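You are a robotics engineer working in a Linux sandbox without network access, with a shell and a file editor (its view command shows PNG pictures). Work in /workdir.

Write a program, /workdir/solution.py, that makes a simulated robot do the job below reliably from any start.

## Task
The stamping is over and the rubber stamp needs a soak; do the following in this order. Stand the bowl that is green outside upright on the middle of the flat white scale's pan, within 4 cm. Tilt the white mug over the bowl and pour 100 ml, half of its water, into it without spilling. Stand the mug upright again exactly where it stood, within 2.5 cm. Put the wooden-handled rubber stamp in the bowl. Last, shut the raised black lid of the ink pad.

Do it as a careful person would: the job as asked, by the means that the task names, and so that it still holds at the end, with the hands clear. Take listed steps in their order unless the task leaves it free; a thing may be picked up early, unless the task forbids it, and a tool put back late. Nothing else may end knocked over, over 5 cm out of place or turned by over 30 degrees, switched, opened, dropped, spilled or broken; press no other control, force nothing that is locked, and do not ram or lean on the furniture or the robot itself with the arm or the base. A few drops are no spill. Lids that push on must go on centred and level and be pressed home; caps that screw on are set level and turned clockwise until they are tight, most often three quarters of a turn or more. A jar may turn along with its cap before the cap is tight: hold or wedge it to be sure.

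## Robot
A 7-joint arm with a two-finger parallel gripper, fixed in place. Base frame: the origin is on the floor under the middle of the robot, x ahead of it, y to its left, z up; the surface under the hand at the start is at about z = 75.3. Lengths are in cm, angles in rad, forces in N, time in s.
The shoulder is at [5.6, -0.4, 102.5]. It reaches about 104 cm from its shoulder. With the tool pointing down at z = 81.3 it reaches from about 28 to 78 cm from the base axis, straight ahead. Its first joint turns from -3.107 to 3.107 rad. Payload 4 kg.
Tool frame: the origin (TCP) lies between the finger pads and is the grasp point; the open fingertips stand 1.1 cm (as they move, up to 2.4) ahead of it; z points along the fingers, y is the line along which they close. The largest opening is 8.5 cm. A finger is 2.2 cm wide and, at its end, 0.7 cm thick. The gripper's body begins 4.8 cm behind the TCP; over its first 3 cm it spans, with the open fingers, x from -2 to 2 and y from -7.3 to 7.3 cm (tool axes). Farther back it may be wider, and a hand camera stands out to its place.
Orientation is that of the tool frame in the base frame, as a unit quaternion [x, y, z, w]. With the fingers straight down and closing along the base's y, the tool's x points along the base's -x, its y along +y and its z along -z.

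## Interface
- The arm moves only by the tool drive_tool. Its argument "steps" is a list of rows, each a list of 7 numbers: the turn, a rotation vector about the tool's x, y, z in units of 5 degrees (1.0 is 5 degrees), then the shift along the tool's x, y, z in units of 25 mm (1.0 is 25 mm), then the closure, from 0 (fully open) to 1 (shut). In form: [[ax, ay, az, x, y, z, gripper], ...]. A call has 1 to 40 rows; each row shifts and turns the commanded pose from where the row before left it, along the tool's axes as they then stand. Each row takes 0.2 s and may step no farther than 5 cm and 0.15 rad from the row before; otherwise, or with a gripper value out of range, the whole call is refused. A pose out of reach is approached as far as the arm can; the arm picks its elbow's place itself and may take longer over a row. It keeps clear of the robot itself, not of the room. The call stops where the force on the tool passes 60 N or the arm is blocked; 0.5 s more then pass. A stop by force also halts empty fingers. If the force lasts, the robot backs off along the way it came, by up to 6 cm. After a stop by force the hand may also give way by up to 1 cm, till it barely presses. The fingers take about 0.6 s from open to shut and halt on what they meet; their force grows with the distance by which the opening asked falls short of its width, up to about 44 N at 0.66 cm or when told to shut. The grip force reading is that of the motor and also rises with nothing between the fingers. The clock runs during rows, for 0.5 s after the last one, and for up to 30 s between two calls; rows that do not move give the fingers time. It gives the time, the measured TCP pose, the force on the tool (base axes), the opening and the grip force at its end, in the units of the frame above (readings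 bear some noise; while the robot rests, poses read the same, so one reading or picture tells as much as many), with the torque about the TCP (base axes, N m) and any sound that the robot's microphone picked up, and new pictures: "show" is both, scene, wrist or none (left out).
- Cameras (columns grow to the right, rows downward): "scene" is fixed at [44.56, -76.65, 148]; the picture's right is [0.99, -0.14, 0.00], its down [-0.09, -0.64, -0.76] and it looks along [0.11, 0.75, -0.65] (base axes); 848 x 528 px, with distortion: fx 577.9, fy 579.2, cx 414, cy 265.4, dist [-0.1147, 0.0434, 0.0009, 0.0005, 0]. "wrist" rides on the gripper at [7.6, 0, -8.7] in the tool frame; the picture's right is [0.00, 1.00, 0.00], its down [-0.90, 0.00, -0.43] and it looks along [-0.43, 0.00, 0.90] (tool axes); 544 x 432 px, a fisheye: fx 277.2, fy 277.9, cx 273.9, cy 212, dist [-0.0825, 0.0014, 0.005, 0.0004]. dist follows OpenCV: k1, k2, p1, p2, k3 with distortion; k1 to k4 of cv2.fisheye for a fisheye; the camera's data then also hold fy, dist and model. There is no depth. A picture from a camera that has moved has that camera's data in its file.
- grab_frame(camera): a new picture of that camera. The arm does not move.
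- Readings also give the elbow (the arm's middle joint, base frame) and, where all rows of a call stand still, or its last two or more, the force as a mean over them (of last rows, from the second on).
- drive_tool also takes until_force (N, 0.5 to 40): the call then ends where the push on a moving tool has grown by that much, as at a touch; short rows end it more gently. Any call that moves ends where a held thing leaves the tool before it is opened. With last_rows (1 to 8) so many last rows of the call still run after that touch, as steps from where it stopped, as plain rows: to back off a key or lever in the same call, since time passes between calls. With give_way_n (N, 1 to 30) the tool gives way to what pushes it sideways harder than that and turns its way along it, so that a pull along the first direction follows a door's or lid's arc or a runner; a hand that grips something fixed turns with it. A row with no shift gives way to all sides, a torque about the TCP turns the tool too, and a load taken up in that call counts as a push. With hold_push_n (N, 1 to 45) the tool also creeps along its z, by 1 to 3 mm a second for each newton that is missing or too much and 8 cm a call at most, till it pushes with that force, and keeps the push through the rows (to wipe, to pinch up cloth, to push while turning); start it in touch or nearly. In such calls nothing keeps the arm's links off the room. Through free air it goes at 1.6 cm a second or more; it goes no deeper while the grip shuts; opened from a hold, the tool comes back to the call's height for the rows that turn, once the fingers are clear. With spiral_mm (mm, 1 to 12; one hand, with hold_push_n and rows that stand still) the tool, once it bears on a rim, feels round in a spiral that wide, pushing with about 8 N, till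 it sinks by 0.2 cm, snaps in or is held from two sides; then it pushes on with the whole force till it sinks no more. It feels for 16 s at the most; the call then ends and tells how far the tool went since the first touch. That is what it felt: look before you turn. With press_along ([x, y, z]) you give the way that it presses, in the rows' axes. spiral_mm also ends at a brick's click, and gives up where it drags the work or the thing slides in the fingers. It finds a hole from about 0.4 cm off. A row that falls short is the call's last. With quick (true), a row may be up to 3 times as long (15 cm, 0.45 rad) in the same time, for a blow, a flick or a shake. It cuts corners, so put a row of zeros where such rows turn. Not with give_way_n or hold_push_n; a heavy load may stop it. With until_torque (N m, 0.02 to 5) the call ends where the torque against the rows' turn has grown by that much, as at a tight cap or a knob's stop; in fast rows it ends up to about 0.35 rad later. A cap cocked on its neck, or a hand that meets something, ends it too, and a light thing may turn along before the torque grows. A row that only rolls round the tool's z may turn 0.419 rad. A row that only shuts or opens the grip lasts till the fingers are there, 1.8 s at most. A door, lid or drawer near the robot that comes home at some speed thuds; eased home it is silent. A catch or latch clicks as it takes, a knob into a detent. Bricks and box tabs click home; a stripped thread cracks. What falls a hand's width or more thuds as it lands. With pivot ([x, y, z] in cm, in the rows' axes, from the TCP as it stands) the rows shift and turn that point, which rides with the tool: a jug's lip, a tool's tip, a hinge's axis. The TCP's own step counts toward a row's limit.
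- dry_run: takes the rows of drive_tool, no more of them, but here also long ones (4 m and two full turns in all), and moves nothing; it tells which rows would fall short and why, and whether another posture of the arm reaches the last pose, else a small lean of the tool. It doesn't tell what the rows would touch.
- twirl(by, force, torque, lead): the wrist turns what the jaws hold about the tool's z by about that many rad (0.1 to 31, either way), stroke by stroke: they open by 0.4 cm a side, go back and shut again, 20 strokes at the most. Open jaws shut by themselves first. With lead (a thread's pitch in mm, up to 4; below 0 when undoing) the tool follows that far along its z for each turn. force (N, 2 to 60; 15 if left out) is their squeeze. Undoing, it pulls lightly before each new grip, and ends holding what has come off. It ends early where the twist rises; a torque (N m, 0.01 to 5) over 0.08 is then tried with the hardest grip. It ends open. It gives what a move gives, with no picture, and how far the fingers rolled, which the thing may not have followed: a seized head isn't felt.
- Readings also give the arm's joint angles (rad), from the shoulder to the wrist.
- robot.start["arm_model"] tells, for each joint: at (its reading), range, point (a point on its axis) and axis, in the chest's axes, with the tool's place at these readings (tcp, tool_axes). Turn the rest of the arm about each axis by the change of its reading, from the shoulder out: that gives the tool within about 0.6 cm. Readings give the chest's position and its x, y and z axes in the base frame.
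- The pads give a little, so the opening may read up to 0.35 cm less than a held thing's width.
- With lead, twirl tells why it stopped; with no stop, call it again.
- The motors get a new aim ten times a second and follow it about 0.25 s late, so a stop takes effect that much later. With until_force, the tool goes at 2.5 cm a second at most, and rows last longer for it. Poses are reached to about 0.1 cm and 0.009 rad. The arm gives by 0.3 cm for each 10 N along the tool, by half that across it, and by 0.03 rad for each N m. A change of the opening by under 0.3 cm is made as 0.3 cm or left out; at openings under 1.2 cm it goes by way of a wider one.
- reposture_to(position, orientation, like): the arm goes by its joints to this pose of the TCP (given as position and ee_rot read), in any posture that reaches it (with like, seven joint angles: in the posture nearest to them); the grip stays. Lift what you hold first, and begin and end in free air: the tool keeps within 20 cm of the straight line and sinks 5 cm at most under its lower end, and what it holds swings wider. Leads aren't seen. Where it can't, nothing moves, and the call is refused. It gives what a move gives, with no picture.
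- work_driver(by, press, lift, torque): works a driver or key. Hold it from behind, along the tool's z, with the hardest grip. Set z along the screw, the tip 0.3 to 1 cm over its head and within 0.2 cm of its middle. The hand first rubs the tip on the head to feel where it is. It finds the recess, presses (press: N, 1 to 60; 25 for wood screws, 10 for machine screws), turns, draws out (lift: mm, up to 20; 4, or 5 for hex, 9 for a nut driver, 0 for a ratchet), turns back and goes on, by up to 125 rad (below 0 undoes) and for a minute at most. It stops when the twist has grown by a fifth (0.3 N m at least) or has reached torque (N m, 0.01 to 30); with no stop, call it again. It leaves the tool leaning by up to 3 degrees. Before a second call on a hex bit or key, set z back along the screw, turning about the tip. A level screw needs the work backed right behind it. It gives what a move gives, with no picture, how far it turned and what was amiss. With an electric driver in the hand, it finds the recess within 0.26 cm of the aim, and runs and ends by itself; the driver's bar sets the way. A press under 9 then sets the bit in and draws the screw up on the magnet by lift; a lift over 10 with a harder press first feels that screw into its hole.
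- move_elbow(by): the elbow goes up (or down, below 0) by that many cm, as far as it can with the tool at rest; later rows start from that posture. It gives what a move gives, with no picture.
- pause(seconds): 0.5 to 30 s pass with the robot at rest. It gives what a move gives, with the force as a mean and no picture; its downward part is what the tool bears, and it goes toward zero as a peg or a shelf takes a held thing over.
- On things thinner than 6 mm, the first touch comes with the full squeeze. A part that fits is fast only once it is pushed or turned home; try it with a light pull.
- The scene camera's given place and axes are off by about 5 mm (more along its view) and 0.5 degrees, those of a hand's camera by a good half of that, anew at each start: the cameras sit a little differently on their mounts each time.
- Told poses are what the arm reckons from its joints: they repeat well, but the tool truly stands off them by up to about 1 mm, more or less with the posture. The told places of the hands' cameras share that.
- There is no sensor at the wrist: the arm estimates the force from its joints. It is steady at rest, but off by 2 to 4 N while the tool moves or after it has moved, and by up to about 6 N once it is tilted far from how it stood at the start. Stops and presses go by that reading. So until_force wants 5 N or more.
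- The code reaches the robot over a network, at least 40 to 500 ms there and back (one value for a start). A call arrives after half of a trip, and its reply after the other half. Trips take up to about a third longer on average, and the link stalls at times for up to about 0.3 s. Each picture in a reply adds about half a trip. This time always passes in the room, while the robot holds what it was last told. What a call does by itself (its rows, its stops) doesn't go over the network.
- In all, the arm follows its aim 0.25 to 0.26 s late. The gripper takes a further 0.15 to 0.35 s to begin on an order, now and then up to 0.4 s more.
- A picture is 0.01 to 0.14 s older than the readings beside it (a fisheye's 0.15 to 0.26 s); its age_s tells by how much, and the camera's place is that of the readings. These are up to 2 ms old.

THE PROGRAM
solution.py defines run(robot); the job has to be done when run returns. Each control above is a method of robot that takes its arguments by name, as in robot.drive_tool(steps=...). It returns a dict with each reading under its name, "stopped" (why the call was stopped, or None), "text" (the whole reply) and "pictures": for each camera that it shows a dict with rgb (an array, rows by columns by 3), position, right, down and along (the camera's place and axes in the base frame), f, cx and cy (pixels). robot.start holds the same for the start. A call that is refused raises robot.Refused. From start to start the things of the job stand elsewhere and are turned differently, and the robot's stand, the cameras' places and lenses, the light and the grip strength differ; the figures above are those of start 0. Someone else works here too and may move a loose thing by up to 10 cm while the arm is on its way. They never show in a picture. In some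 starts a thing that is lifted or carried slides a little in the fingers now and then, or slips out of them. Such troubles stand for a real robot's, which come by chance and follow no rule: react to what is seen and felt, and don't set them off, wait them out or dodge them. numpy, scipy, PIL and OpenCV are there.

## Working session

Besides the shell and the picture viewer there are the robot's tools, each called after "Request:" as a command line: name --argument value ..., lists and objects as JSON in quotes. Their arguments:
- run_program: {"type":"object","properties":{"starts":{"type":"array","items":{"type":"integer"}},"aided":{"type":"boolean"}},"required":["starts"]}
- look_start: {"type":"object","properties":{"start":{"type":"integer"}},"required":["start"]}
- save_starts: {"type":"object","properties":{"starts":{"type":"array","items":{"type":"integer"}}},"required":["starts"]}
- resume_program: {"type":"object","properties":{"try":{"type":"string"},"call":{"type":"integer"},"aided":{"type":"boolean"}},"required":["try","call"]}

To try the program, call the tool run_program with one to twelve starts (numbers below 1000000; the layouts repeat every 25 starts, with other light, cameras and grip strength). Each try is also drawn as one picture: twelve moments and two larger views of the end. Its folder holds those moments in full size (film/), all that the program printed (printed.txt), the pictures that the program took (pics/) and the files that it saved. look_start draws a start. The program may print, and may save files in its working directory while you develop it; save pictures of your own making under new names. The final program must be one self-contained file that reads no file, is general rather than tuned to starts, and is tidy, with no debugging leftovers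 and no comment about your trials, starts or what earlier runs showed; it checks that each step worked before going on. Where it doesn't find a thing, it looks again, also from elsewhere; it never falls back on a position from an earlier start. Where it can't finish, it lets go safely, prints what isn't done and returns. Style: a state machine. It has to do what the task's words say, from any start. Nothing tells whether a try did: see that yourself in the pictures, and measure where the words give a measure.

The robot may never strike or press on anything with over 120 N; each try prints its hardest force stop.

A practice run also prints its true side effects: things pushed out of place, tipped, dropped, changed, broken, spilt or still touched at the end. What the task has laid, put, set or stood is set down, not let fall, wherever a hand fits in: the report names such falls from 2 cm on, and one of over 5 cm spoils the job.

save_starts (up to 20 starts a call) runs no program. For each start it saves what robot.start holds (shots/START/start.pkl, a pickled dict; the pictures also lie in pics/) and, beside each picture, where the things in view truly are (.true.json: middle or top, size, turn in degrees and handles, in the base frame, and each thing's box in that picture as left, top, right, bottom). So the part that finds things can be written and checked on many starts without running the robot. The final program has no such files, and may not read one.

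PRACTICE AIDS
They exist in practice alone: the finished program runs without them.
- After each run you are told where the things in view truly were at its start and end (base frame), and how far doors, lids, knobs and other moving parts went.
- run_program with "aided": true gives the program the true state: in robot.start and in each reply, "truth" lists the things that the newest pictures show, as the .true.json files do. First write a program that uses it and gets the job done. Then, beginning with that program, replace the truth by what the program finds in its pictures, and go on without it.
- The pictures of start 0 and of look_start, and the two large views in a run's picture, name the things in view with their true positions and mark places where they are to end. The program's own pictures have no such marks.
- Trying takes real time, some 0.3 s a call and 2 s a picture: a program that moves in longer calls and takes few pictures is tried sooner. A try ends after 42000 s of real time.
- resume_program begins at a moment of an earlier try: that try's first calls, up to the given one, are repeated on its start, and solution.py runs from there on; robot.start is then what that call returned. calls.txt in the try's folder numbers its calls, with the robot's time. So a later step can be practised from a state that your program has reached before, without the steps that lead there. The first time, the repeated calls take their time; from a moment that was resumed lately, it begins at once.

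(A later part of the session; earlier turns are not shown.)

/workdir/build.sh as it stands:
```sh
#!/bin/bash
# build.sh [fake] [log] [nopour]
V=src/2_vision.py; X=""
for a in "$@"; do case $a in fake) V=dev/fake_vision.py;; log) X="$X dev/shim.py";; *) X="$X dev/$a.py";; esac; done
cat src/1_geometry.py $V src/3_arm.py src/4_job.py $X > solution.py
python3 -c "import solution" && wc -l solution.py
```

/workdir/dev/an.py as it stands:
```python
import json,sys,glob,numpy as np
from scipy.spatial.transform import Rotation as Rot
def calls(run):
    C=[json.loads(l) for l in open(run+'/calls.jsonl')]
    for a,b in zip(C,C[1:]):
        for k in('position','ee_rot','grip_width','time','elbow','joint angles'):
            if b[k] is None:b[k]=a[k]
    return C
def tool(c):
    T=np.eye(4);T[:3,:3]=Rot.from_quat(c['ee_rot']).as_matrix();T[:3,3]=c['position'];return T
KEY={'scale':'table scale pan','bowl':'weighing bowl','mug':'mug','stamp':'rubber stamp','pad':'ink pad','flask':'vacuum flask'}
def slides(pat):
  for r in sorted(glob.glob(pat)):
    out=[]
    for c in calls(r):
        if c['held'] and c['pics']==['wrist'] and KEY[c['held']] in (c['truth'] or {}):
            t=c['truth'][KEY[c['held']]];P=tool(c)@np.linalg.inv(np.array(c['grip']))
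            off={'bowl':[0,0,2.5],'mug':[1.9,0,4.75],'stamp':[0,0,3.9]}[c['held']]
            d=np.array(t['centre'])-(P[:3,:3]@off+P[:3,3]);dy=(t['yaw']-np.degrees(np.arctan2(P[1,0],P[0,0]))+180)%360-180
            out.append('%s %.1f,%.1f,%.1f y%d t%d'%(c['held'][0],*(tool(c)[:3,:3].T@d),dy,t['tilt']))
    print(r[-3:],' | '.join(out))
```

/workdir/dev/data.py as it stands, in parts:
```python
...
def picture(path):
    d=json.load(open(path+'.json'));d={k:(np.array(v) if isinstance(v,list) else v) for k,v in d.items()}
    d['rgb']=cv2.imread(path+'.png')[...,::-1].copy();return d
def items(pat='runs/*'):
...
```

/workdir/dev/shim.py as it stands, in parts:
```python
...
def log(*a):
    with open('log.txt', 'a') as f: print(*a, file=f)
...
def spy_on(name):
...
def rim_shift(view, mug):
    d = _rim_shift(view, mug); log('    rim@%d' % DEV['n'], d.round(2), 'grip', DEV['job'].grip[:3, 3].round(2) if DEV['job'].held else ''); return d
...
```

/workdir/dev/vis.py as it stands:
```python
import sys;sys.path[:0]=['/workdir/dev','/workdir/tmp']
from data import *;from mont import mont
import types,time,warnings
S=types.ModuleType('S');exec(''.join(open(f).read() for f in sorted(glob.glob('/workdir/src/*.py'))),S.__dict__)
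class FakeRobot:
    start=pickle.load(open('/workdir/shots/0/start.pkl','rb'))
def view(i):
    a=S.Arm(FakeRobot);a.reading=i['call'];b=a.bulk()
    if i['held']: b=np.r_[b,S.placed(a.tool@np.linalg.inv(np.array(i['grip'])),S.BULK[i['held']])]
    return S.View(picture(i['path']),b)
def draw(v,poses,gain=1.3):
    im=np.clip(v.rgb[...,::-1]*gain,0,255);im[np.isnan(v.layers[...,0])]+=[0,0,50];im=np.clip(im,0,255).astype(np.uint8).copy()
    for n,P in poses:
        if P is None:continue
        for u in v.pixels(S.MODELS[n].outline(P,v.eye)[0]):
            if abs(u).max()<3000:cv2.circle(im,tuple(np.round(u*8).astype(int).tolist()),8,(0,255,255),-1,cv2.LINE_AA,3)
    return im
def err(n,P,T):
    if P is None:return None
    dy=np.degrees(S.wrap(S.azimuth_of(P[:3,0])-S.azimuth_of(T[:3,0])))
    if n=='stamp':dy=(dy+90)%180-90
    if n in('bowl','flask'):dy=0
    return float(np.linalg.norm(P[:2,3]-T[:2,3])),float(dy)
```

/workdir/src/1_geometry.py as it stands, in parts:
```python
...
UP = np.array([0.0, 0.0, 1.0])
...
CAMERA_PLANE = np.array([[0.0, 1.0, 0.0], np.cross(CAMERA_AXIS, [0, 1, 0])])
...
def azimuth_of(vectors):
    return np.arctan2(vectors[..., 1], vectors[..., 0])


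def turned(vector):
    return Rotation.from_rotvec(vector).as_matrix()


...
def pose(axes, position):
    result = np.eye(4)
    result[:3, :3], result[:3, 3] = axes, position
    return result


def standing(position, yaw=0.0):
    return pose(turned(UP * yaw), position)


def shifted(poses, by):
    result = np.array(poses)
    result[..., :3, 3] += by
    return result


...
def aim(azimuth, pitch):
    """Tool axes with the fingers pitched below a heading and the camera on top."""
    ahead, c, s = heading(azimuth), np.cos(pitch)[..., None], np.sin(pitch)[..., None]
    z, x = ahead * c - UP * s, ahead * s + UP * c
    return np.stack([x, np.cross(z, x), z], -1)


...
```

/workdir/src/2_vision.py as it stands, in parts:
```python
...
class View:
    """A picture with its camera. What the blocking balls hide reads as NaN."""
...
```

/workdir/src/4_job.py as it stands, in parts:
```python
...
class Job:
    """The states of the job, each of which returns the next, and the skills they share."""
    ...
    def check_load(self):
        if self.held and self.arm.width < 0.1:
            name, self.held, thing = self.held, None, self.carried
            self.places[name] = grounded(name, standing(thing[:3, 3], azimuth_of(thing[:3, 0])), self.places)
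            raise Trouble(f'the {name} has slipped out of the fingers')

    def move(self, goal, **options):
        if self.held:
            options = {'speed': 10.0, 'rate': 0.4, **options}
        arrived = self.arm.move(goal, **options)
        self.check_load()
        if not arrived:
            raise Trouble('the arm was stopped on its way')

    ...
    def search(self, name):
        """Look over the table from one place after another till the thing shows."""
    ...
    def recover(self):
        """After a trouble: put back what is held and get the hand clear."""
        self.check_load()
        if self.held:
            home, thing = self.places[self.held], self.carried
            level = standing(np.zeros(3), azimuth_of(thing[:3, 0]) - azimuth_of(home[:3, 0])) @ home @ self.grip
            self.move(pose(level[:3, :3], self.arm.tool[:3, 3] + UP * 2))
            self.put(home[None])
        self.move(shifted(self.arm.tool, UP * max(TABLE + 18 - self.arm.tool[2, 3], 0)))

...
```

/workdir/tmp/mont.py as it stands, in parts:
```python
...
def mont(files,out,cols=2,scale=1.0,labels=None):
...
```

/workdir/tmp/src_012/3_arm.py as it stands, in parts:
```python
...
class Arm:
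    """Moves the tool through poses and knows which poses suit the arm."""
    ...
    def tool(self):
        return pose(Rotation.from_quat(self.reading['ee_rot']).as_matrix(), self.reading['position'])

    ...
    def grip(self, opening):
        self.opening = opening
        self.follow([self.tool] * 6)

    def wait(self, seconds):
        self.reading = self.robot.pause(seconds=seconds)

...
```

```bash
cd /workdir; for r in runs/013*; do echo $r; grep -h "vision err\|EXC" $r/log.txt; sed -n '/STATE check_camera/,/cpu/p' $r/log.txt | grep " 1 best" | awk '{printf "%s %s %s%s%s%s | ", $2,$5,$10,$11,"",$13} END {print ""}'; done
```

```text
runs/013_start213
    vision err mug in tool axes [-0.15 -0.07] mount [-0.08  0.44]
    vision err stamp in tool axes [-0.05  0.09] mount [-0.08  0.44]
pad 0.57 [52.35,33.8,-86.0, | pad 0.58 [52.5,34.3,-86.6, | pad 0.58 [51.95,34.55,-86.6, | 
runs/013_start311
    vision err mug in tool axes [-0.14 -0.21] mount [-0.14  0.22]
    vision err stamp in tool axes [-0.12 -0.22] mount [-0.14  0.22]
pad 0.60 [45.6,-33.3,3.2, | pad 0.59 [45.9,-33.45,4.0, | pad 0.61 [46.05,-33.15,4.0, | 
runs/013_start323
    vision err mug in tool axes [ 0.42 -0.05] mount [-0.22  0.1 ]
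    vision err stamp in tool axes [ 0.16 -0.01] mount [-0.22  0.1 ]
pad 0.59 [50.55,-33.05,4.2, | pad 0.58 [50.85,-33.3,4.0, | pad 0.57 [51.0,-33.2,4.2, | 
runs/013_start324
    vision err mug in tool axes [ 0.3  -0.05] mount [0.1  0.27]
    vision err stamp in tool axes [ 0.15 -0.03] mount [0.1  0.27]
pad 0.56 [50.9,-33.35,4.6, | pad 0.57 [51.15,-33.15,4.4, | pad 0.59 [51.05,-32.8,4.6, | 
runs/013_start330
    vision err mug in tool axes [0.12 0.19] mount [-0.33  0.3 ]
    vision err stamp in tool axes [ 0.06 -0.03] mount [-0.33  0.3 ]
pad 0.58 [51.9,33.65,-86.0, | pad 0.59 [52.3,34.1,-86.0, | pad 0.56 [52.1,34.5,-85.8, | 
runs/013_start331
    vision err mug in tool axes [ 0.14 -0.19] mount [-0.04  0.57]
    vision err stamp in tool axes [ 0.1  -0.03] mount [-0.04  0.57]
mug 0.64 [53.5,-4.45,174.0, | mug 0.65 [53.9,-3.9,176.2, | mug 0.67 [53.7,-3.3,175.0, | 
runs/013_start333
    vision err mug in tool axes [ 0.02 -0.22] mount [-0.21 -0.08]
    vision err stamp in tool axes [-0.03 -0.18] mount [-0.21 -0.08]
pad 0.61 [12.5,-58.95,-40.6, | pad 0.59 [12.3,-59.3,-40.6, | pad 0.60 [12.3,-59.4,-41.6, | 
runs/013_start337
    vision err mug in tool axes [0.02 0.16] mount [-0.35  0.07]
    vision err stamp in tool axes [ 0.26 -0.11] mount [-0.35  0.07]
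pad 0.59 [51.65,33.9,-86.0, | pad 0.58 [52.1,33.95,-85.4, | pad 0.56 [52.1,34.4,-84.8, | 
```

```bash
cd /workdir && export OMP_NUM_THREADS=1; cat > tmp/ev6.py <<'E'
import sys;sys.path.insert(0,'dev')
from vis import *
import re
for r in sorted(glob.glob('runs/%s*'%(sys.argv[1]))):
  L=open(r+'/log.txt').read();m=np.array(re.search(r'mount \[(.*?)\]',L).group(1).split(),float)@S.CAMERA_PLANE
  print('\n',r[-3:],(S.CAMERA_PLANE@m).round(2),end=' ')
  for i in items(r):
    if i['cam']!='wrist' or i['state']!='pick_mug':continue
    T=tool(i['call']);v=S.View(picture(i['path']),[],T[:3,:3]@m)
    P=S.standing(np.r_[T[:2,3],75]);d=S.rim_shift(v,P);ax=S.aim(S.azimuth_of(T[:3,2]),np.array(0.))
    print('%d f%.2f y%.2f z%.2f Ty%.2f'%(i['n'],*(ax.T@d)[[2,1,0]],ax[:,1]@(i['poses']['mug']-P)[:3,3]),end=' | ')
  print('w',i['call']['grip_width'],end='')
E
python3 tmp/ev6.py 013
```

```text
 213 [-0.08  0.44] 24 f0.31 y-0.09 z-0.12 Ty-0.16 | 27 f0.39 y-0.03 z-0.27 Ty-0.09 | 30 f0.44 y-0.10 z-0.30 Ty-0.21 | w 6.24
 311 [-0.14  0.22] 24 f0.18 y-0.10 z0.15 Ty-0.33 | 27 f0.28 y-0.03 z-0.03 Ty-0.25 | 30 f0.38 y0.09 z0.03 Ty-0.21 | w 6.25
 323 [-0.22  0.1 ] 24 f0.30 y0.15 z0.75 Ty0.10 | 27 f0.45 y-0.01 z0.66 Ty-0.09 | 30 f0.44 y0.03 z0.66 Ty-0.04 | w 6.24
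 324 [0.1  0.27] 24 f0.13 y0.07 z0.66 Ty0.05 | 27 f0.27 y0.02 z0.54 Ty-0.06 | 30 f0.32 y0.08 z0.57 Ty-0.01 | w 6.24
 330 [-0.33  0.3 ] 24 f0.19 y-0.28 z0.69 Ty-0.11 | 27 f0.28 y0.07 z0.54 Ty0.18 | 30 f0.29 y-0.03 z0.54 Ty0.03 | w 6.23
 331 [-0.04  0.57] 24 f0.03 y-0.07 z0.15 Ty-0.27 | 27 f0.28 y0.02 z0.06 Ty-0.21 | 30 f0.43 y0.15 z0.06 Ty-0.04 | w 6.23
 333 [-0.21 -0.08] 24 f0.33 y-0.14 z0.06 Ty-0.33 | 27 f0.32 y-0.03 z-0.12 Ty-0.28 | 30 f0.39 y0.23 z-0.15 Ty-0.09 | w 6.24
 337 [-0.35  0.07] 24 f-0.20 y-0.22 z0.84 Ty-0.04 | 27 f0.33 y-0.05 z0.63 Ty0.14 | 30 f0.33 y0.03 z0.66 Ty0.17 | w 6.24
```

```bash
cd /workdir && cat > dev/miss.py <<'E'
_close_on2 = Job.close_on
def close_on(self, name, over, tool):
    if name == 'mug' and self.troubles < 3:
        d = tool[:3, 1] * [0.45, -0.6, 0.8][self.troubles]; over, tool = shifted([over, tool], d)
    return _close_on2(self, name, over, tool)
Job.close_on = close_on
_feel = Arm.feel
def feel(self, goal, force, step=0.2):
    R = self.tool[:3, :3]; ax = aim(azimuth_of(np.cross(R[:, 1], UP)), np.array(0.0))[:, [2, 1, 0]]
    f = lambda: (np.round(ax.T @ self.reading['ft_force'], 1), np.round(ax.T @ self.reading['torque'], 2))
    a = f(); r = _feel(self, goal, force, step)
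    log('    feel', r, 'left', (ax.T @ (goal - self.tool)[:3, 3]).round(2), 'before', *a, 'after', *f()); return r
Arm.feel = feel
def check_stamp(self): return None
Job.check_stamp = check_stamp
E
./build.sh log short miss
```

```text
1288 solution.py
```

Request:
run_program --starts '[323,330]' --aided true

```text
start 323: the program ran to its end; ended at 79 s after 38 calls; force stops 0; side effects: spilled 9 ml or g; something was spilt; picture: runs/014_start323/film.png
truly, at the start (base frame, cm): weighing bowl middle [77.0, 5.0, 77.5], turned 180.0 degrees; table scale pan top [83.0, -24.7, 76.8], turned 0.0 degrees; mug middle [61.2, 2.0, 79.7], turned 180.0 degrees; rubber stamp middle [73.9, -47.9, 78.9], turned -51.0 degrees; ink pad lid middle [50.4, -27.9, 79.6], turned to 100.0 degrees (shut 0.0, open 180.0); sponge middle [38.0, -2.0, 76.6]; marker pen middle [42.8, 8.0, 75.9], turned 105.0 degrees; marker cap middle [37.8, 6.6, 75.9], turned 105.0 degrees; batch card middle [50.5, -13.5, 75.1], turned -2.0 degrees; lid middle [66.0, -16.0, 78.6], turned -172.0 degrees; sample box middle [66.0, -16.0, 76.9], turned -172.0 degrees
truly, at the end (base frame, cm): weighing bowl middle [77.0, 5.0, 77.5], turned 180.0 degrees; table scale pan top [83.0, -24.7, 76.8], turned 0.0 degrees; mug middle [61.8, 1.6, 79.7], turned -175.0 degrees; rubber stamp middle [73.9, -47.9, 78.9], turned -51.0 degrees; ink pad lid middle [50.4, -27.9, 79.6], turned to 100.0 degrees (shut 0.0, open 180.0); marker pen middle [42.8, 8.0, 75.9], turned 105.0 degrees; lid middle [66.0, -16.0, 78.6], turned -172.0 degrees; batch card middle [50.5, -13.5, 75.1], turned -2.0 degrees; sample box middle [66.0, -16.0, 76.9], turned -172.0 degrees; sponge middle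 [38.0, -2.0, 76.6]; marker cap middle [37.8, 6.6, 75.9], turned 105.0 degrees; fitted cord lock slider middle [83.7, -2.2, 75.3], slid to -0.0 (shut 0.0, open 0.3); finished cord lock middle [84.5, -2.5, 75.3], turned -115.0 degrees; fitted cord lock slider middle [85.7, -7.7, 75.3], slid to -0.0 (shut 0.0, open 0.3); finished cord lock middle [86.5, -7.5, 75.3], turned -80.0 degrees; fitted cord lock slider middle [89.7, -3.3, 75.3], slid to -0.0 (shut 0.0, open 0.3)
truly, parts that move: ink pad lid turns from 0 (shut) to 180 (open) degrees: 100 at the start, 100 to 100 on the way, 100 at the end; table scale tare button slides from 0 (shut) to 2 (open) mm: -0 at the start, -0 to -0 on the way, -0 at the end; fitted cord lock slider slides from 0 (shut) to 3 (open) mm: -0 at the start, -0 to -0 on the way, -0 at the end
return_mug: the arm was stopped on its way
recover: the mug has slipped out of the fingers
Not done: stand the bowl on the scale; pour 100 ml into the bowl; stand the mug back; put the stamp in the bowl; shut the ink pad

start 330: the program ran to its end; ended at 90 s after 42 calls; force stops 0; side effects: none; picture: runs/014_start330/film.png
truly, at the start (base frame, cm): weighing bowl middle [90.0, 8.0, 77.5], turned 90.0 degrees; table scale pan top [60.3, 2.0, 76.8], turned -90.0 degrees; mug middle [87.0, 23.8, 79.7], turned 90.0 degrees; rubber stamp middle [36.6, 1.9, 78.9], turned 88.0 degrees; ink pad lid middle [57.1, 34.6, 79.6], turned to 100.0 degrees (shut 0.0, open 180.0); table scale tare button middle [49.9, -3.5, 76.9], slid to -0.0 (shut 0.0, open 0.2); table scale middle [58.5, 2.0, 75.9], turned -90.0 degrees; lid middle [69.0, 19.0, 78.6], turned 98.0 degrees; ink pad middle [51.8, 34.3, 75.8], turned -86.0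 degrees; sample box middle [69.0, 19.0, 76.9], turned 98.0 degrees; flask cup middle [28.0, 52.0, 94.2], turned 90.0 degrees
truly, at the end (base frame, cm): weighing bowl middle [90.0, 8.0, 77.5], turned 90.0 degrees; table scale pan top [60.3, 2.0, 76.8], turned -90.0 degrees; mug middle [86.9, 23.8, 79.7], turned 89.0 degrees; rubber stamp middle [36.6, 1.9, 78.9], turned 88.0 degrees; ink pad lid middle [57.1, 34.6, 79.6], turned to 100.0 degrees (shut 0.0, open 180.0); lid middle [69.0, 19.0, 78.6], turned 98.0 degrees; batch card middle [71.5, 34.5, 75.1], turned -92.0 degrees; fitted cord lock slider middle [82.9, 1.3, 75.3], slid to -0.0 (shut 0.0, open 0.3); finished cord lock middle [82.5, 0.5, 75.3], turned 155.0 degrees; fitted cord lock slider middle [77.4, -0.7, 75.3], slid to -0.0 (shut 0.0, open 0.3); finished cord lock middle [77.5, -1.5, 75.3], turned -170.0 degrees; marker pen middle [93.0, 42.2, 75.9], turned 15.0 degrees; fitted cord lock slider middle [81.8, -4.7, 75.3], slid to -0.0 (shut 0.0, open 0.3); finished cord lock middle [81.0, -5.0, 75.3], turned 110.0 degrees; sponge middle [83.0, 47.0, 76.6]; finished cord lock middle [76.5, -7.0, 75.3], turned 50.0 degrees
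truly, parts that move: ink pad lid turns from 0 (shut) to 180 (open) degrees: 100 at the start, 100 to 100 on the way, 100 at the end; table scale tare button slides from 0 (shut) to 2 (open) mm: -0 at the start, -0 to -0 on the way, -0 at the end; fitted cord lock slider slides from 0 (shut) to 3 (open) mm: -0 at the start, -0 to -0 on the way, -0 at the end
Not done: stand the bowl on the scale; pour 100 ml into the bowl; stand the mug back; put the stamp in the bowl; shut the ink pad
```

```bash
cd /workdir && for r in runs/014*; do echo $r; grep -h "vision err\|EXC\|feel" $r/log.txt; done
```

```text
runs/014_start323
    vision err mug in tool axes [ 0.38 -0.08] mount [-0.16  0.06]
    feel False left [ 0.05  0.03 -0.02] before [-0.9  1.4  2.1] [-0.34  0.43 -0.15] after [-1.1  1.7  2.5] [-0.11  0.35  0.11]
  EXC Trouble('the arm was stopped on its way')
  EXC Trouble('the mug has slipped out of the fingers')
runs/014_start330
    vision err mug in tool axes [0.1  0.17] mount [-0.34  0.27]
    feel False left [-0.03 -0.02  0.06] before [-2.  -1.9  2.6] [-0.48  0.47 -0.02] after [-1.7 -0.2  3.8] [-0.12  0.63  0.05]
    feel True left [-0.1   0.02 -1.58] before [-0.5 -1.3 -0.7] [-0.07  0.54 -0.1 ] after [-1.5 -2.3  0.1] [-0.47  0.47  0.26]
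```

```bash
cd /workdir && python3 - <<'E'
import sys;sys.path.insert(0,'dev')
from vis import *
C=calls('runs/014_start323')
for c in C[24:]:
    t=(c['truth'] or {}).get('mug')
    print(c['n'],c['call'],c['state'],c['rows'],c['time'],np.round(c['position'],1),c['grip_width'],c['ft_force'],c['stopped'],(t['centre'],t['yaw'],t['tilt']) if t else '')
print([c['text'] for c in C if c['stopped']][0][:700])
ims=[cv2.imread(i['path']+'.png') for i in items('runs/014_start323') if i['n']>=27 and i['cam']=='wrist']
mont(ims,'tmp/a.png',3,0.8,['']*len(ims))
E
ls runs/014_start323/film; tail -15 runs/014_start323/calls.txt | cut -c1-150
```

```text
24 grab_frame pick_mug 0 59.7 [62.6  2.3 87.1] 8.51 None None ([61.2, 2.0, 79.7], 180.0, 0)
25 drive_tool pick_mug 2 62.3 [62.3  2.  87.2] 8.51 [1.4, 0.8, 2.1] None 
26 drive_tool pick_mug 11 65.2 [62.3  1.8 82.2] 8.51 [1.8, 1.0, 2.5] None 
27 grab_frame pick_mug 0 65.2 [62.3  1.8 82.2] 8.51 None None ([61.2, 1.9, 79.7], 179.0, 0)
28 grab_frame pick_mug 0 65.2 [62.3  1.8 82.2] 8.51 None None ([61.2, 1.9, 79.7], 179.0, 0)
29 drive_tool pick_mug 6 69.1 [62.3  1.9 82.3] 7.73 [-0.1, 3.0, 5.1] None 
30 grab_frame pick_mug 0 69.1 [62.3  1.9 82.3] 7.73 None None ([61.1, 1.7, 79.8], 177.0, 0)
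31 dry_run return_mug 2 69.1 [62.3  1.9 82.3] 7.73 None None 
32 drive_tool return_mug 6 72.7 [62.3  1.8 89.2] 6.69 [-0.9, -2.0, -0.3] stopped in row 6: the held thing left the tool; the commanded pose is now the measured one 
33 drive_tool recover 2 73.9 [62.3  1.8 91.2] 0.0 [-0.2, -0.7, -1.1] None 
34 drive_tool recover 2 75.0 [62.3  1.8 93. ] 0.0 [0.3, -0.5, 1.8] None 
35 dry_run check_mug 2 75.0 [62.3  1.8 93. ] 0.0 None None 
36 drive_tool check_mug 8 78.0 [58.3  1.6 93.6] 8.51 [0.9, -0.8, -0.7] None 
37 grab_frame check_mug 0 78.0 [58.3  1.6 93.6] 8.51 None None ([61.8, 1.6, 79.7], -175.0, 0)
38 grab_frame check_mug 0 78.0 [58.3  1.6 93.6] 8.51 None None ([61.8, 1.6, 79.7], -175.0, 0)
time: 72.7
position: [62.33, 1.84, 89.23]
ee_rot: [0.88, -0.214, 0.412, 0.101]
ft_force: [-0.9, -2.0, -0.3]
torque: [0.39, -0.1, 0.09]
grip_width: 6.69
gripper_force: 0.0
joint angles: [1.03, 0.824, 1.03, 2.112, 0.264, -0.133, -1.169]
elbow: [22.79, 26.32, 130.7]
joints allow a turn about the tool's z of: [3.491, -6.109]
chest position: [-0.01, 0.02, 102.48]
chest axes: [[1.0, 0.0, 0.0], [0.0, 1.0, 0.0], [0.0, 0.0, 1.0]]
stopped in row 6: the held thing left the tool; the commanded pose is now the measured one
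00_0s.png
01_19s.png
02_19s.png
03_34s.png
04_40s.png
05_47s.png
06_47s.png
07_55s.png
08_65s.png
09_73s.png
10_78s.png
11_79s.png
24 60.0 s grab_frame
25 62.3 s drive_tool
26 65.2 s drive_tool
27 65.5 s grab_frame
28 66.0 s grab_frame
29 69.1 s drive_tool
30 69.4 s grab_frame
31 70.3 s dry_run
32 72.7 s drive_tool
33 73.9 s drive_tool
34 75.0 s drive_tool
35 75.3 s dry_run
36 78.0 s drive_tool
37 78.3 s grab_frame
38 78.8 s grab_frame
```

View /workdir/tmp/a.png

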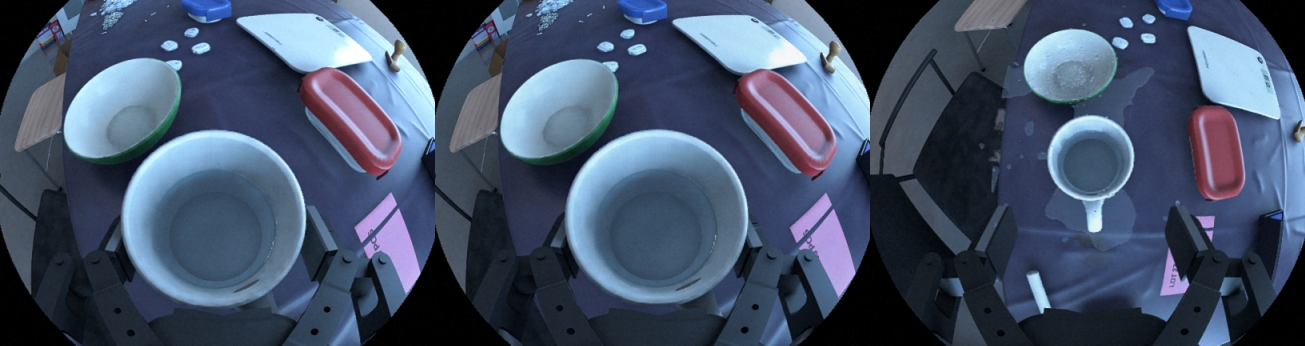

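```bash
cd /workdir && python3 - <<'E'
import sys;sys.path.insert(0,'dev')
from data import *
for r in sorted(glob.glob('runs/0*')):
    if not os.path.exists(r+'/calls.jsonl'):continue
    C=calls(r)
    for k,c in enumerate(C):
        if c['held'] and (c['stopped'] and 'left' in c['stopped'] or c['grip_width']<0.1 and C[k-1]['grip_width']>=0.1):
            print(r[-12:],c['held'],c['state'])
            j=k
            while C[j]['held']:j-=1
            for b in C[j:k+1]:
                if b['call'] in('drive_tool','pause'):print('    ',b['n'],b['state'],b['rows'],b['time'],np.round(b['position'],1),b['grip_width'],b['ft_force'],(b['stopped'] or '')[:20])
            break
for r in ('013_start323','012_start323'):
    C=calls('runs/'+r);k=[i for i,c in enumerate(C) if c['held']=='mug'][0]
    print(r)
    for b in C[k-1:k+5]:
        if b['call'] in('drive_tool','pause'):print('    ',b['n'],b['state'],b['rows'],b['time'],np.round(b['position'],1),b['grip_width'],b['ft_force'],(b['stopped'] or '')[:20])
E
```

```text
009_start213 mug weigh
     59 pick_mug 6 93.0 [83.8 23.4 84.4] 0.97 [0.3, 0.5, -0.9] 
     62 weigh 7 96.7 [83.8 23.4 93.4] 0.0 [-0.9, 0.5, -1.3] stopped in row 7: th
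011_start311 mug weigh
     50 pick_mug 6 97.5 [56.4 -1.4 84.5] 0.88 [1.6, 2.5, 0.6] 
     53 weigh 6 99.9 [56.4 -1.4 91.4] 0.0 [1.1, 1.2, -0.7] stopped in row 6: th
011_start317 mug weigh
     63 pick_mug 6 116.4 [61.6 -1.3 84.4] 1.01 [1.4, 2.4, 0.1] 
     66 weigh 6 119.0 [61.5 -1.4 91.4] 0.95 [0.0, -0.2, -7.3] 
     67 weigh 23 121.1 [65.8 -7.4 92. ] 0.0 [0.6, -0.5, -2.1] stopped in row 8: th
014_start323 mug return_mug
     29 pick_mug 6 69.1 [62.3  1.9 82.3] 7.73 [-0.1, 3.0, 5.1] 
     32 return_mug 6 72.7 [62.3  1.8 89.2] 6.69 [-0.9, -2.0, -0.3] stopped in row 6: th
013_start323
     29 pick_mug 6 75.1 [62.4  2.3 82.3] 7.76 [-1.0, -0.8, 1.1] 
     32 return_mug 6 78.3 [62.4  2.2 89.2] 7.76 [-1.0, -1.1, -4.9] 
     33 return_mug 2 79.5 [62.4  2.3 88.2] 7.76 [1.9, -1.6, -3.1] 
     34 return_mug 2 80.8 [62.5  2.3 85.7] 7.73 [1.6, -0.7, -3.1] 
012_start323
     50 pick_mug 6 102.7 [62.8  2.  82.2] 7.87 [-1.5, -1.9, 1.0] 
     53 weigh 6 105.8 [62.8  2.1 89.2] 7.87 [-0.8, -1.0, -7.1] 
     54 weigh 22 111.0 [ 67.9 -25.7  91.3] 7.87 [-0.5, 1.7, -4.9] 
     55 weigh 0 113.3 [ 67.9 -25.7  91.4] 7.87 [-0.4, 1.8, -4.8] 
```

```bash
cd /workdir && cat > solution.py <<'E'
import numpy as np
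from scipy.spatial.transform import Rotation as R
def run(robot):
    r = robot.start
    up = R.from_quat(r['ee_rot']).as_matrix().T @ [0, 0, 1]
    print(r['grip_width'], r['gripper_force'], r['ft_force'])
    s = np.arange(7) / 6; d = np.diff(s * s * (3 - 2 * s)) * 7
    r = robot.drive_tool(steps=[[0, 0, 0, *(up * k / 2.5).tolist(), 1.0] for k in d], show='wrist')
    print(r['position'], r['grip_width'], r['gripper_force'], r['ft_force'], r['stopped'], [(t['centre'], t['tilt']) for t in r['truth'] if t['name'] == 'mug'])
    r = robot.drive_tool(steps=[[0, 0, 0, *(-up * k / 2.5).tolist(), 1.0] for k in d * 0.97])
E
```

```text
(no output)
```

Request:
resume_program --try "014_start323" --call 29 --aided true

```text
start 323: the program ran to its end; ended at 74 s after 2 calls; force stops 0; side effects: spilled 14 ml or g; mug is still touched; something was spilt; picture: runs/015_start323/film.png
truly, at the start (base frame, cm): weighing bowl middle [77.0, 5.0, 77.5], turned 180.0 degrees; table scale pan top [83.0, -24.7, 76.8], turned 0.0 degrees; mug middle [61.2, 2.0, 79.7], turned 180.0 degrees; rubber stamp middle [73.9, -47.9, 78.9], turned -51.0 degrees; ink pad lid middle [50.4, -27.9, 79.6], turned to 100.0 degrees (shut 0.0, open 180.0); sponge middle [38.0, -2.0, 76.6]; marker pen middle [42.8, 8.0, 75.9], turned 105.0 degrees; marker cap middle [37.8, 6.6, 75.9], turned 105.0 degrees; batch card middle [50.5, -13.5, 75.1], turned -2.0 degrees; lid middle [66.0, -16.0, 78.6], turned -172.0 degrees; sample box middle [66.0, -16.0, 76.9], turned -172.0 degrees
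truly, at the end (base frame, cm): weighing bowl middle [77.0, 5.0, 77.5], turned 180.0 degrees; table scale pan top [83.0, -24.7, 76.8], turned 0.0 degrees; mug middle [62.2, 1.4, 79.7], turned -180.0 degrees; rubber stamp middle [73.9, -47.9, 78.9], turned -51.0 degrees; ink pad lid middle [50.4, -27.9, 79.6], turned to 100.0 degrees (shut 0.0, open 180.0); lid middle [66.0, -16.0, 78.6], turned -172.0 degrees; sample box middle [66.0, -16.0, 76.9], turned -172.0 degrees; batch card middle [50.5, -13.5, 75.1], turned -2.0 degrees; marker pen middle [42.8, 8.0, 75.9], turned 105.0 degrees; fitted cord lock slider middle [83.7, -2.2, 75.3], slid to -0.0 (shut 0.0, open 0.3); finished cord lock middle [84.5, -2.5, 75.3], turned -115.0 degrees; sponge middle [38.0, -2.0, 76.6]; marker cap middle [37.8, 6.6, 75.9], turned 105.0 degrees; fitted cord lock slider middle [85.7, -7.7, 75.3], slid to -0.0 (shut 0.0, open 0.3); finished cord lock middle [86.5, -7.5, 75.3], turned -80.0 degrees; fitted cord lock slider middle [89.7, -3.3, 75.3], slid to -0.0 (shut 0.0, open 0.3)
truly, parts that move: ink pad lid turns from 0 (shut) to 180 (open) degrees: 100 at the start, 100 to 100 on the way, 100 at the end; table scale tare button slides from 0 (shut) to 2 (open) mm: -0 at the start, -0 to -0 on the way, -0 at the end; fitted cord lock slider slides from 0 (shut) to 3 (open) mm: -0 at the start, -0 to -0 on the way, -0 at the end
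7.73 41.0 [-0.1, 3.0, 5.1]
[62.32, 1.79, 89.22] 6.55 3.0 [-0.5, 1.1, 0.2] stopped in row 6: the held thing left the tool; the commanded pose is now the measured one [([62.1, 1.4, 79.7], 0)]
```

```bash
cd /workdir && cat > solution.py <<'E'
import numpy as np
from scipy.spatial.transform import Rotation as R
def run(robot):
    r = robot.start
    up = R.from_quat(r['ee_rot']).as_matrix().T @ [0, 0, 1]
    show = lambda r: print(r['position'], r['grip_width'], r['gripper_force'], r['ft_force'], r['stopped'], [(t['centre'], t['tilt']) for t in r.get('truth', []) if t['name'] == 'mug'])
    show(robot.drive_tool(steps=[[0] * 7] * 4 + [[0, 0, 0, 0, -0.05, 0, 0]] * 2, show='wrist'))
    show(robot.drive_tool(steps=[[0] * 6 + [1]] * 6, show='wrist'))
    s = np.arange(7) / 6; d = np.diff(s * s * (3 - 2 * s)) * 7
    show(robot.drive_tool(steps=[[0, 0, 0, *(up * k / 2.5).tolist(), 1.0] for k in d], show='wrist'))
    show(robot.drive_tool(steps=[[0, 0, 0, *(-up * k / 2.5).tolist(), 1.0] for k in d * 0.97]))
E
```

```text
(no output)
```

Request:
resume_program --try "014_start323" --call 29 --aided true

```text
start 323: the program ran to its end; ended at 78 s after 4 calls; force stops 0; side effects: mug is still touched; picture: runs/016_start323/film.png
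truly, at the start (base frame, cm): weighing bowl middle [77.0, 5.0, 77.5], turned 180.0 degrees; table scale pan top [83.0, -24.7, 76.8], turned 0.0 degrees; mug middle [61.2, 2.0, 79.7], turned 180.0 degrees; rubber stamp middle [73.9, -47.9, 78.9], turned -51.0 degrees; ink pad lid middle [50.4, -27.9, 79.6], turned to 100.0 degrees (shut 0.0, open 180.0); sponge middle [38.0, -2.0, 76.6]; marker pen middle [42.8, 8.0, 75.9], turned 105.0 degrees; marker cap middle [37.8, 6.6, 75.9], turned 105.0 degrees; batch card middle [50.5, -13.5, 75.1], turned -2.0 degrees; lid middle [66.0, -16.0, 78.6], turned -172.0 degrees; sample box middle [66.0, -16.0, 76.9], turned -172.0 degrees
truly, at the end (base frame, cm): weighing bowl middle [77.0, 5.0, 77.5], turned 180.0 degrees; table scale pan top [83.0, -24.7, 76.8], turned 0.0 degrees; mug middle [61.2, 1.7, 79.9], turned 178.0 degrees; rubber stamp middle [73.9, -47.9, 78.9], turned -51.0 degrees; ink pad lid middle [50.4, -27.9, 79.6], turned to 100.0 degrees (shut 0.0, open 180.0); lid middle [66.0, -16.0, 78.6], turned -172.0 degrees; sample box middle [66.0, -16.0, 76.9], turned -172.0 degrees; marker pen middle [42.8, 8.0, 75.9], turned 105.0 degrees; batch card middle [50.5, -13.5, 75.1], turned -2.0 degrees; fitted cord lock slider middle [83.7, -2.2, 75.3], slid to -0.0 (shut 0.0, open 0.3); finished cord lock middle [84.5, -2.5, 75.3], turned -115.0 degrees; sponge middle [38.0, -2.0, 76.6]; marker cap middle [37.8, 6.6, 75.9], turned 105.0 degrees; fitted cord lock slider middle [85.7, -7.7, 75.3], slid to -0.0 (shut 0.0, open 0.3); finished cord lock middle [86.5, -7.5, 75.3], turned -80.0 degrees; fitted cord lock slider middle [89.7, -3.3, 75.3], slid to -0.0 (shut 0.0, open 0.3)
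truly, parts that move: ink pad lid turns from 0 (shut) to 180 (open) degrees: 100 at the start, 100 to 100 on the way, 100 at the end; fitted cord lock slider slides from 0 (shut) to 3 (open) mm: -0 at the start, -0 to -0 on the way, -0 at the end
[62.42, 2.05, 82.23] 8.51 0.2 [-0.8, 0.7, 1.5] None [([61.1, 1.7, 79.7], 0)]
[62.36, 1.97, 82.23] 7.73 40.5 [1.2, -2.5, 1.4] None [([61.1, 1.7, 79.8], 0)]
[62.38, 2.05, 89.18] 7.73 40.1 [0.6, -0.3, -4.6] None [([61.1, 1.8, 86.7], 0)]
[62.44, 1.95, 82.35] 7.73 40.9 [1.6, 0.0, -4.2] None [([61.2, 1.7, 79.9], 0)]
```

```bash
cd /workdir && python3 - <<'E'
p='src/4_job.py';s=open(p).read()
s=s.replace('''        """After a trouble: put back what is held and get the hand clear."""
        self.check_load()
''','''        """After a trouble: put back what is held and get the hand clear."""
        self.arm.wait(1.0)
        self.check_load()
''')
open(p,'w').write(s)
E
cat > dev/lying.py <<'E'
def check_bowl(self): return self.check_stamp
def check_lid(self): return None
_place = Job.place_stamp
def place_stamp(self):
    if self.troubles: return _place(self)
    self.move(shifted(self.arm.tool, UP * 3))
    self.move(self.arm.tool @ pose(turned([rad(25), 0, 0]), [0, 0, 0]))
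    self.move(pose(turned(self.arm.tool[:3, 1] * rad(20)) @ self.arm.tool[:3, :3], self.arm.tool[:3, 3] + UP))
    self.arm.grip(8.0); self.arm.move(shifted(self.arm.tool, UP * 6)); self.arm.grip(0.0)
    self.check_load()
for _f in (check_bowl, check_lid, place_stamp): setattr(Job, _f.__name__, _f); spy_on(_f.__name__)
E
./build.sh log lying
```

```text
1270 solution.py
```

Request:
run_program --starts '[331,324,337,332]' --aided true

```text
start 331: the program ran to its end; ended at 112 s after 63 calls; force stops 0; side effects: none; picture: runs/017_start331/film.png
truly, at the start (base frame, cm): weighing bowl middle [72.0, 5.0, 77.5], turned 180.0 degrees; table scale pan top [78.0, -24.7, 76.8], turned 0.0 degrees; mug middle [51.5, -3.7, 79.7], turned 173.0 degrees; rubber stamp middle [58.3, -26.2, 78.9], turned 37.0 degrees; ink pad lid middle [45.4, -27.9, 79.6], turned to 100.0 degrees (shut 0.0, open 180.0); batch card middle [45.5, -13.5, 75.1], turned -2.0 degrees; lid middle [61.0, -16.0, 78.6], turned -172.0 degrees; sponge middle [33.0, -2.0, 76.6]; ink pad middle [45.7, -33.2, 75.8], turned 4.0 degrees; marker pen middle [37.8, 8.0, 75.9], turned 105.0 degrees; marker cap middle [32.8, 6.6, 75.9], turned 105.0 degrees
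truly, at the end (base frame, cm): weighing bowl middle [72.0, 5.0, 77.5], turned 180.0 degrees; table scale pan top [78.0, -24.7, 76.8], turned 0.0 degrees; mug middle [51.5, -3.7, 79.7], turned 173.0 degrees; rubber stamp middle [71.9, 5.0, 80.0], turned 63.0 degrees; ink pad lid middle [45.4, -27.9, 79.6], turned to 100.0 degrees (shut 0.0, open 180.0); fitted cord lock slider middle [78.7, -2.2, 75.3], slid to -0.0 (shut 0.0, open 0.3); finished cord lock middle [79.5, -2.5, 75.3], turned -115.0 degrees; fitted cord lock slider middle [80.7, -7.7, 75.3], slid to -0.0 (shut 0.0, open 0.3); finished cord lock middle [81.5, -7.5, 75.3], turned -80.0 degrees; fitted cord lock slider middle [84.7, -3.3, 75.3], slid to -0.0 (shut 0.0, open 0.3); finished cord lock middle [85.0, -4.0, 75.3], turned -160.0 degrees; lid middle [61.0, -16.0, 78.6], turned -172.0 degrees; sample box middle [61.0, -16.0, 76.9], turned -172.0 degrees; finished cord lock middle [87.0, -8.5, 75.3], turned 140.0 degrees; fitted cord lock slider middle [87.5, -7.9, 75.3], slid to -0.0 (shut 0.0, open 0.3); batch card middle [45.5, -13.5, 75.1], turned -2.0 degrees
truly, parts that move: ink pad lid turns from 0 (shut) to 180 (open) degrees: 100 at the start, 100 to 100 on the way, 100 at the end; fitted cord lock slider slides from 0 (shut) to 3 (open) mm: -0 at the start, -0 to -0 on the way, -0 at the end; table scale tare button slides from 0 (shut) to 2 (open) mm: -0 at the start, -0 to -0 on the way, -0 at the end
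place_stamp: the stamp has slipped out of the fingers
Not done: stand the bowl on the scale; pour 100 ml into the bowl; stand the mug back; shut the ink pad

start 324: the program ran to its end; ended at 176 s after 113 calls; force stops 0; side effects: none; picture: runs/017_start324/film.png
truly, at the start (base frame, cm): weighing bowl middle [77.0, 5.0, 77.5], turned 180.0 degrees; table scale pan top [83.0, -24.7, 76.8], turned 0.0 degrees; mug middle [61.2, 2.0, 79.7], turned -180.0 degrees; rubber stamp middle [61.5, -30.2, 78.9], turned -24.0 degrees; ink pad lid middle [50.4, -27.9, 79.6], turned to 100.0 degrees (shut 0.0, open 180.0); batch card middle [50.5, -13.5, 75.1], turned -2.0 degrees; sponge middle [38.0, -2.0, 76.6]; lid middle [66.0, -16.0, 78.6], turned -172.0 degrees; ink pad middle [50.8, -33.1, 75.8], turned 4.0 degrees; sample box middle [66.0, -16.0, 76.9], turned -172.0 degrees; marker cap middle [37.8, 6.6, 75.9], turned 105.0 degrees; marker pen middle [42.8, 8.0, 75.9], turned 105.0 degrees; flask cup middle [33.0, -57.0, 94.2], turned 180.0 degrees
truly, at the end (base frame, cm): weighing bowl middle [76.8, 4.8, 77.5], turned 179.0 degrees; table scale pan top [83.0, -24.7, 76.8], turned 0.0 degrees; mug middle [61.2, 2.0, 79.7], turned -180.0 degrees; rubber stamp middle [77.0, 7.1, 79.0], turned -5.0 degrees; ink pad lid middle [50.4, -27.9, 79.6], turned to 100.0 degrees (shut 0.0, open 180.0); fitted cord lock slider middle [83.7, -2.1, 75.3], slid to -0.0 (shut 0.0, open 0.3); finished cord lock middle [84.5, -2.5, 75.3], turned -115.0 degrees; fitted cord lock slider middle [85.7, -7.6, 75.3], slid to -0.0 (shut 0.0, open 0.3); finished cord lock middle [86.5, -7.5, 75.3], turned -80.0 degrees; lid middle [66.4, -15.9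, 78.6], turned -166.0 degrees; fitted cord lock slider middle [89.7, -3.2, 75.3], slid to -0.0 (shut 0.0, open 0.3); finished cord lock middle [90.0, -4.0, 75.3], turned -160.0 degrees; sample box middle [66.4, -15.9, 76.9], turned -166.0 degrees; finished cord lock middle [92.0, -8.5, 75.3], turned 140.0 degrees; fitted cord lock slider middle [92.5, -7.9, 75.3], slid to -0.0 (shut 0.0, open 0.3); batch card middle [50.5, -13.5, 75.1], turned -2.0 degrees
truly, parts that move: ink pad lid turns from 0 (shut) to 180 (open) degrees: 100 at the start, 100 to 100 on the way, 100 at the end; table scale tare button slides from 0 (shut) to 2 (open) mm: -0 at the start, -0 to -0 on the way, -0 at the end; fitted cord lock slider slides from 0 (shut) to 3 (open) mm: -0 at the start, -0 to -0 on the way, -0 at the end
place_stamp: the stamp has slipped out of the fingers
place_stamp: the stamp has slipped out of the fingers
pick_stamp: the stamp has been moved
pick_stamp: the stamp has been moved
pick_stamp: the stamp has been moved
Not done: stand the bowl on the scale; pour 100 ml into the bowl; stand the mug back; shut the ink pad

start 337: the program ran to its end; ended at 129 s after 68 calls; force stops 0; side effects: none; picture: runs/017_start337/film.png
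truly, at the start (base frame, cm): weighing bowl middle [90.0, 8.0, 77.5], turned 90.0 degrees; table scale pan top [60.3, 2.0, 76.8], turned -90.0 degrees; mug middle [81.3, 29.4, 79.7], turned 94.0 degrees; rubber stamp middle [42.1, 0.3, 78.9], turned -178.0 degrees; ink pad lid middle [57.1, 34.6, 79.6], turned to 100.0 degrees (shut 0.0, open 180.0); table scale tare button middle [49.9, -3.5, 76.9], slid to -0.0 (shut 0.0, open 0.2); table scale middle [58.5, 2.0, 75.9], turned -90.0 degrees; lid middle [69.0, 19.0, 78.6], turned 98.0 degrees; sample box middle [69.0, 19.0, 76.9], turned 98.0 degrees; lid middle [71.5, -13.0, 78.1], turned 95.0 degrees; spring tub middle [71.5, -13.0, 76.6], turned 95.0 degrees; fitted cord lock slider middle [77.4, -0.7, 75.3], slid to -0.0 (shut 0.0, open 0.3); finished cord lock middle [77.5, -1.5, 75.3], turned -170.0 degrees; ink pad middle [51.8, 34.3, 75.8], turned -86.0 degrees; finished cord lock middle [76.5, -7.0, 75.3], turned 50.0 degrees
truly, at the end (base frame, cm): weighing bowl middle [90.1, 8.1, 77.5], turned 90.0 degrees; table scale pan top [60.3, 2.0, 76.8], turned -90.0 degrees; mug middle [81.3, 29.4, 79.7], turned 94.0 degrees; rubber stamp middle [90.0, 8.1, 80.0], turned -123.0 degrees; ink pad lid middle [57.1, 34.6, 79.6], turned to 100.0 degrees (shut 0.0, open 180.0); fitted cord lock slider middle [82.9, 1.3, 75.3], slid to -0.0 (shut 0.0, open 0.3); finished cord lock middle [82.5, 0.5, 75.3], turned 155.0 degrees; fitted cord lock slider middle [77.4, -0.7, 75.3], slid to -0.0 (shut 0.0, open 0.3); finished cord lock middle [77.5, -1.5, 75.3], turned -170.0 degrees; fitted cord lock slider middle [81.8, -4.7, 75.3], slid to -0.0 (shut 0.0, open 0.3); finished cord lock middle [81.0, -5.0, 75.3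], turned 110.0 degrees; finished cord lock middle [76.5, -7.0, 75.3], turned 50.0 degrees; lid middle [69.0, 19.0, 78.6], turned 98.0 degrees; sample box middle [69.0, 19.0, 76.9], turned 98.0 degrees; lid middle [71.5, -13.0, 78.1], turned 95.0 degrees; spring tub middle [71.5, -13.0, 76.6], turned 95.0 degrees
truly, parts that move: ink pad lid turns from 0 (shut) to 180 (open) degrees: 100 at the start, 100 to 100 on the way, 100 at the end; table scale tare button slides from 0 (shut) to 2 (open) mm: -0 at the start, -0 to -0 on the way, -0 at the end; fitted cord lock slider slides from 0 (shut) to 3 (open) mm: -0 at the start, -0 to -0 on the way, -0 at the end
place_stamp: the arm fell short of its aim
Not done: stand the bowl on the scale; pour 100 ml into the bowl; stand the mug back; shut the ink pad

start 332: the program ran to its end; ended at 136 s after 64 calls; force stops 0; side effects: none; picture: runs/017_start332/film.png
truly, at the start (base frame, cm): weighing bowl middle [82.0, 5.0, 77.5], turned 180.0 degrees; table scale pan top [88.0, -24.7, 76.8], turned 0.0 degrees; mug middle [66.2, -4.8, 79.7], turned 5.0 degrees; rubber stamp middle [53.3, -42.9, 78.9], turned 20.0 degrees; ink pad lid middle [55.4, -27.9, 79.6], turned to 100.0 degrees (shut 0.0, open 180.0); ink pad middle [55.7, -33.2, 75.8], turned 4.0 degrees; flask cup middle [38.0, -57.0, 94.2], turned 180.0 degrees; batch card middle [55.5, -13.5, 75.1], turned -2.0 degrees; sponge middle [43.0, -2.0, 76.6]; vacuum flask middle [38.0, -57.0, 85.4], turned 180.0 degrees; lid middle [71.0, -16.0, 78.6], turned -172.0 degrees; sample box middle [71.0, -16.0, 76.9], turned -172.0 degrees; marker cap middle [42.8, 6.5, 75.9], turned 105.0 degrees
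truly, at the end (base frame, cm): weighing bowl middle [82.0, 5.0, 77.5], turned 180.0 degrees; table scale pan top [88.0, -24.7, 76.8], turned 0.0 degrees; mug middle [66.2, -4.8, 79.7], turned 5.0 degrees; rubber stamp middle [82.0, 4.9, 80.0], turned 33.0 degrees; ink pad lid middle [55.4, -27.9, 79.6], turned to 100.0 degrees (shut 0.0, open 180.0); fitted cord lock slider middle [88.7, -2.2, 75.3], slid to -0.0 (shut 0.0, open 0.3); finished cord lock middle [89.5, -2.5, 75.3], turned -115.0 degrees; fitted cord lock slider middle [90.7, -7.7, 75.3], slid to -0.0 (shut 0.0, open 0.3); finished cord lock middle [91.5, -7.5, 75.3], turned -80.0 degrees; fitted cord lock slider middle [94.7, -3.3, 75.3], slid to -0.0 (shut 0.0, open 0.3); finished cord lock middle [95.0, -4.0, 75.3], turned -160.0 degrees; lid middle [71.0, -16.0, 78.6], turned -172.0 degrees; sample box middle [71.0, -16.0, 76.9], turned -172.0 degrees; finished cord lock middle [97.0, -8.5, 75.3], turned 140.0 degrees; fitted cord lock slider middle [97.5, -7.9, 75.3], slid to -0.0 (shut 0.0, open 0.3); batch card middle [55.5, -13.5, 75.1], turned -2.0 degrees
truly, parts that move: ink pad lid turns from 0 (shut) to 180 (open) degrees: 100 at the start, 100 to 100 on the way, 100 at the end; fitted cord lock slider slides from 0 (shut) to 3 (open) mm: -0 at the start, -0 to -0 on the way, -0 at the end; table scale tare button slides from 0 (shut) to 2 (open) mm: -0 at the start, -0 to -0 on the way, -0 at the end
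place_stamp: the stamp has slipped out of the fingers
Not done: stand the bowl on the scale; pour 100 ml into the bowl; stand the mug back; shut the ink pad
```

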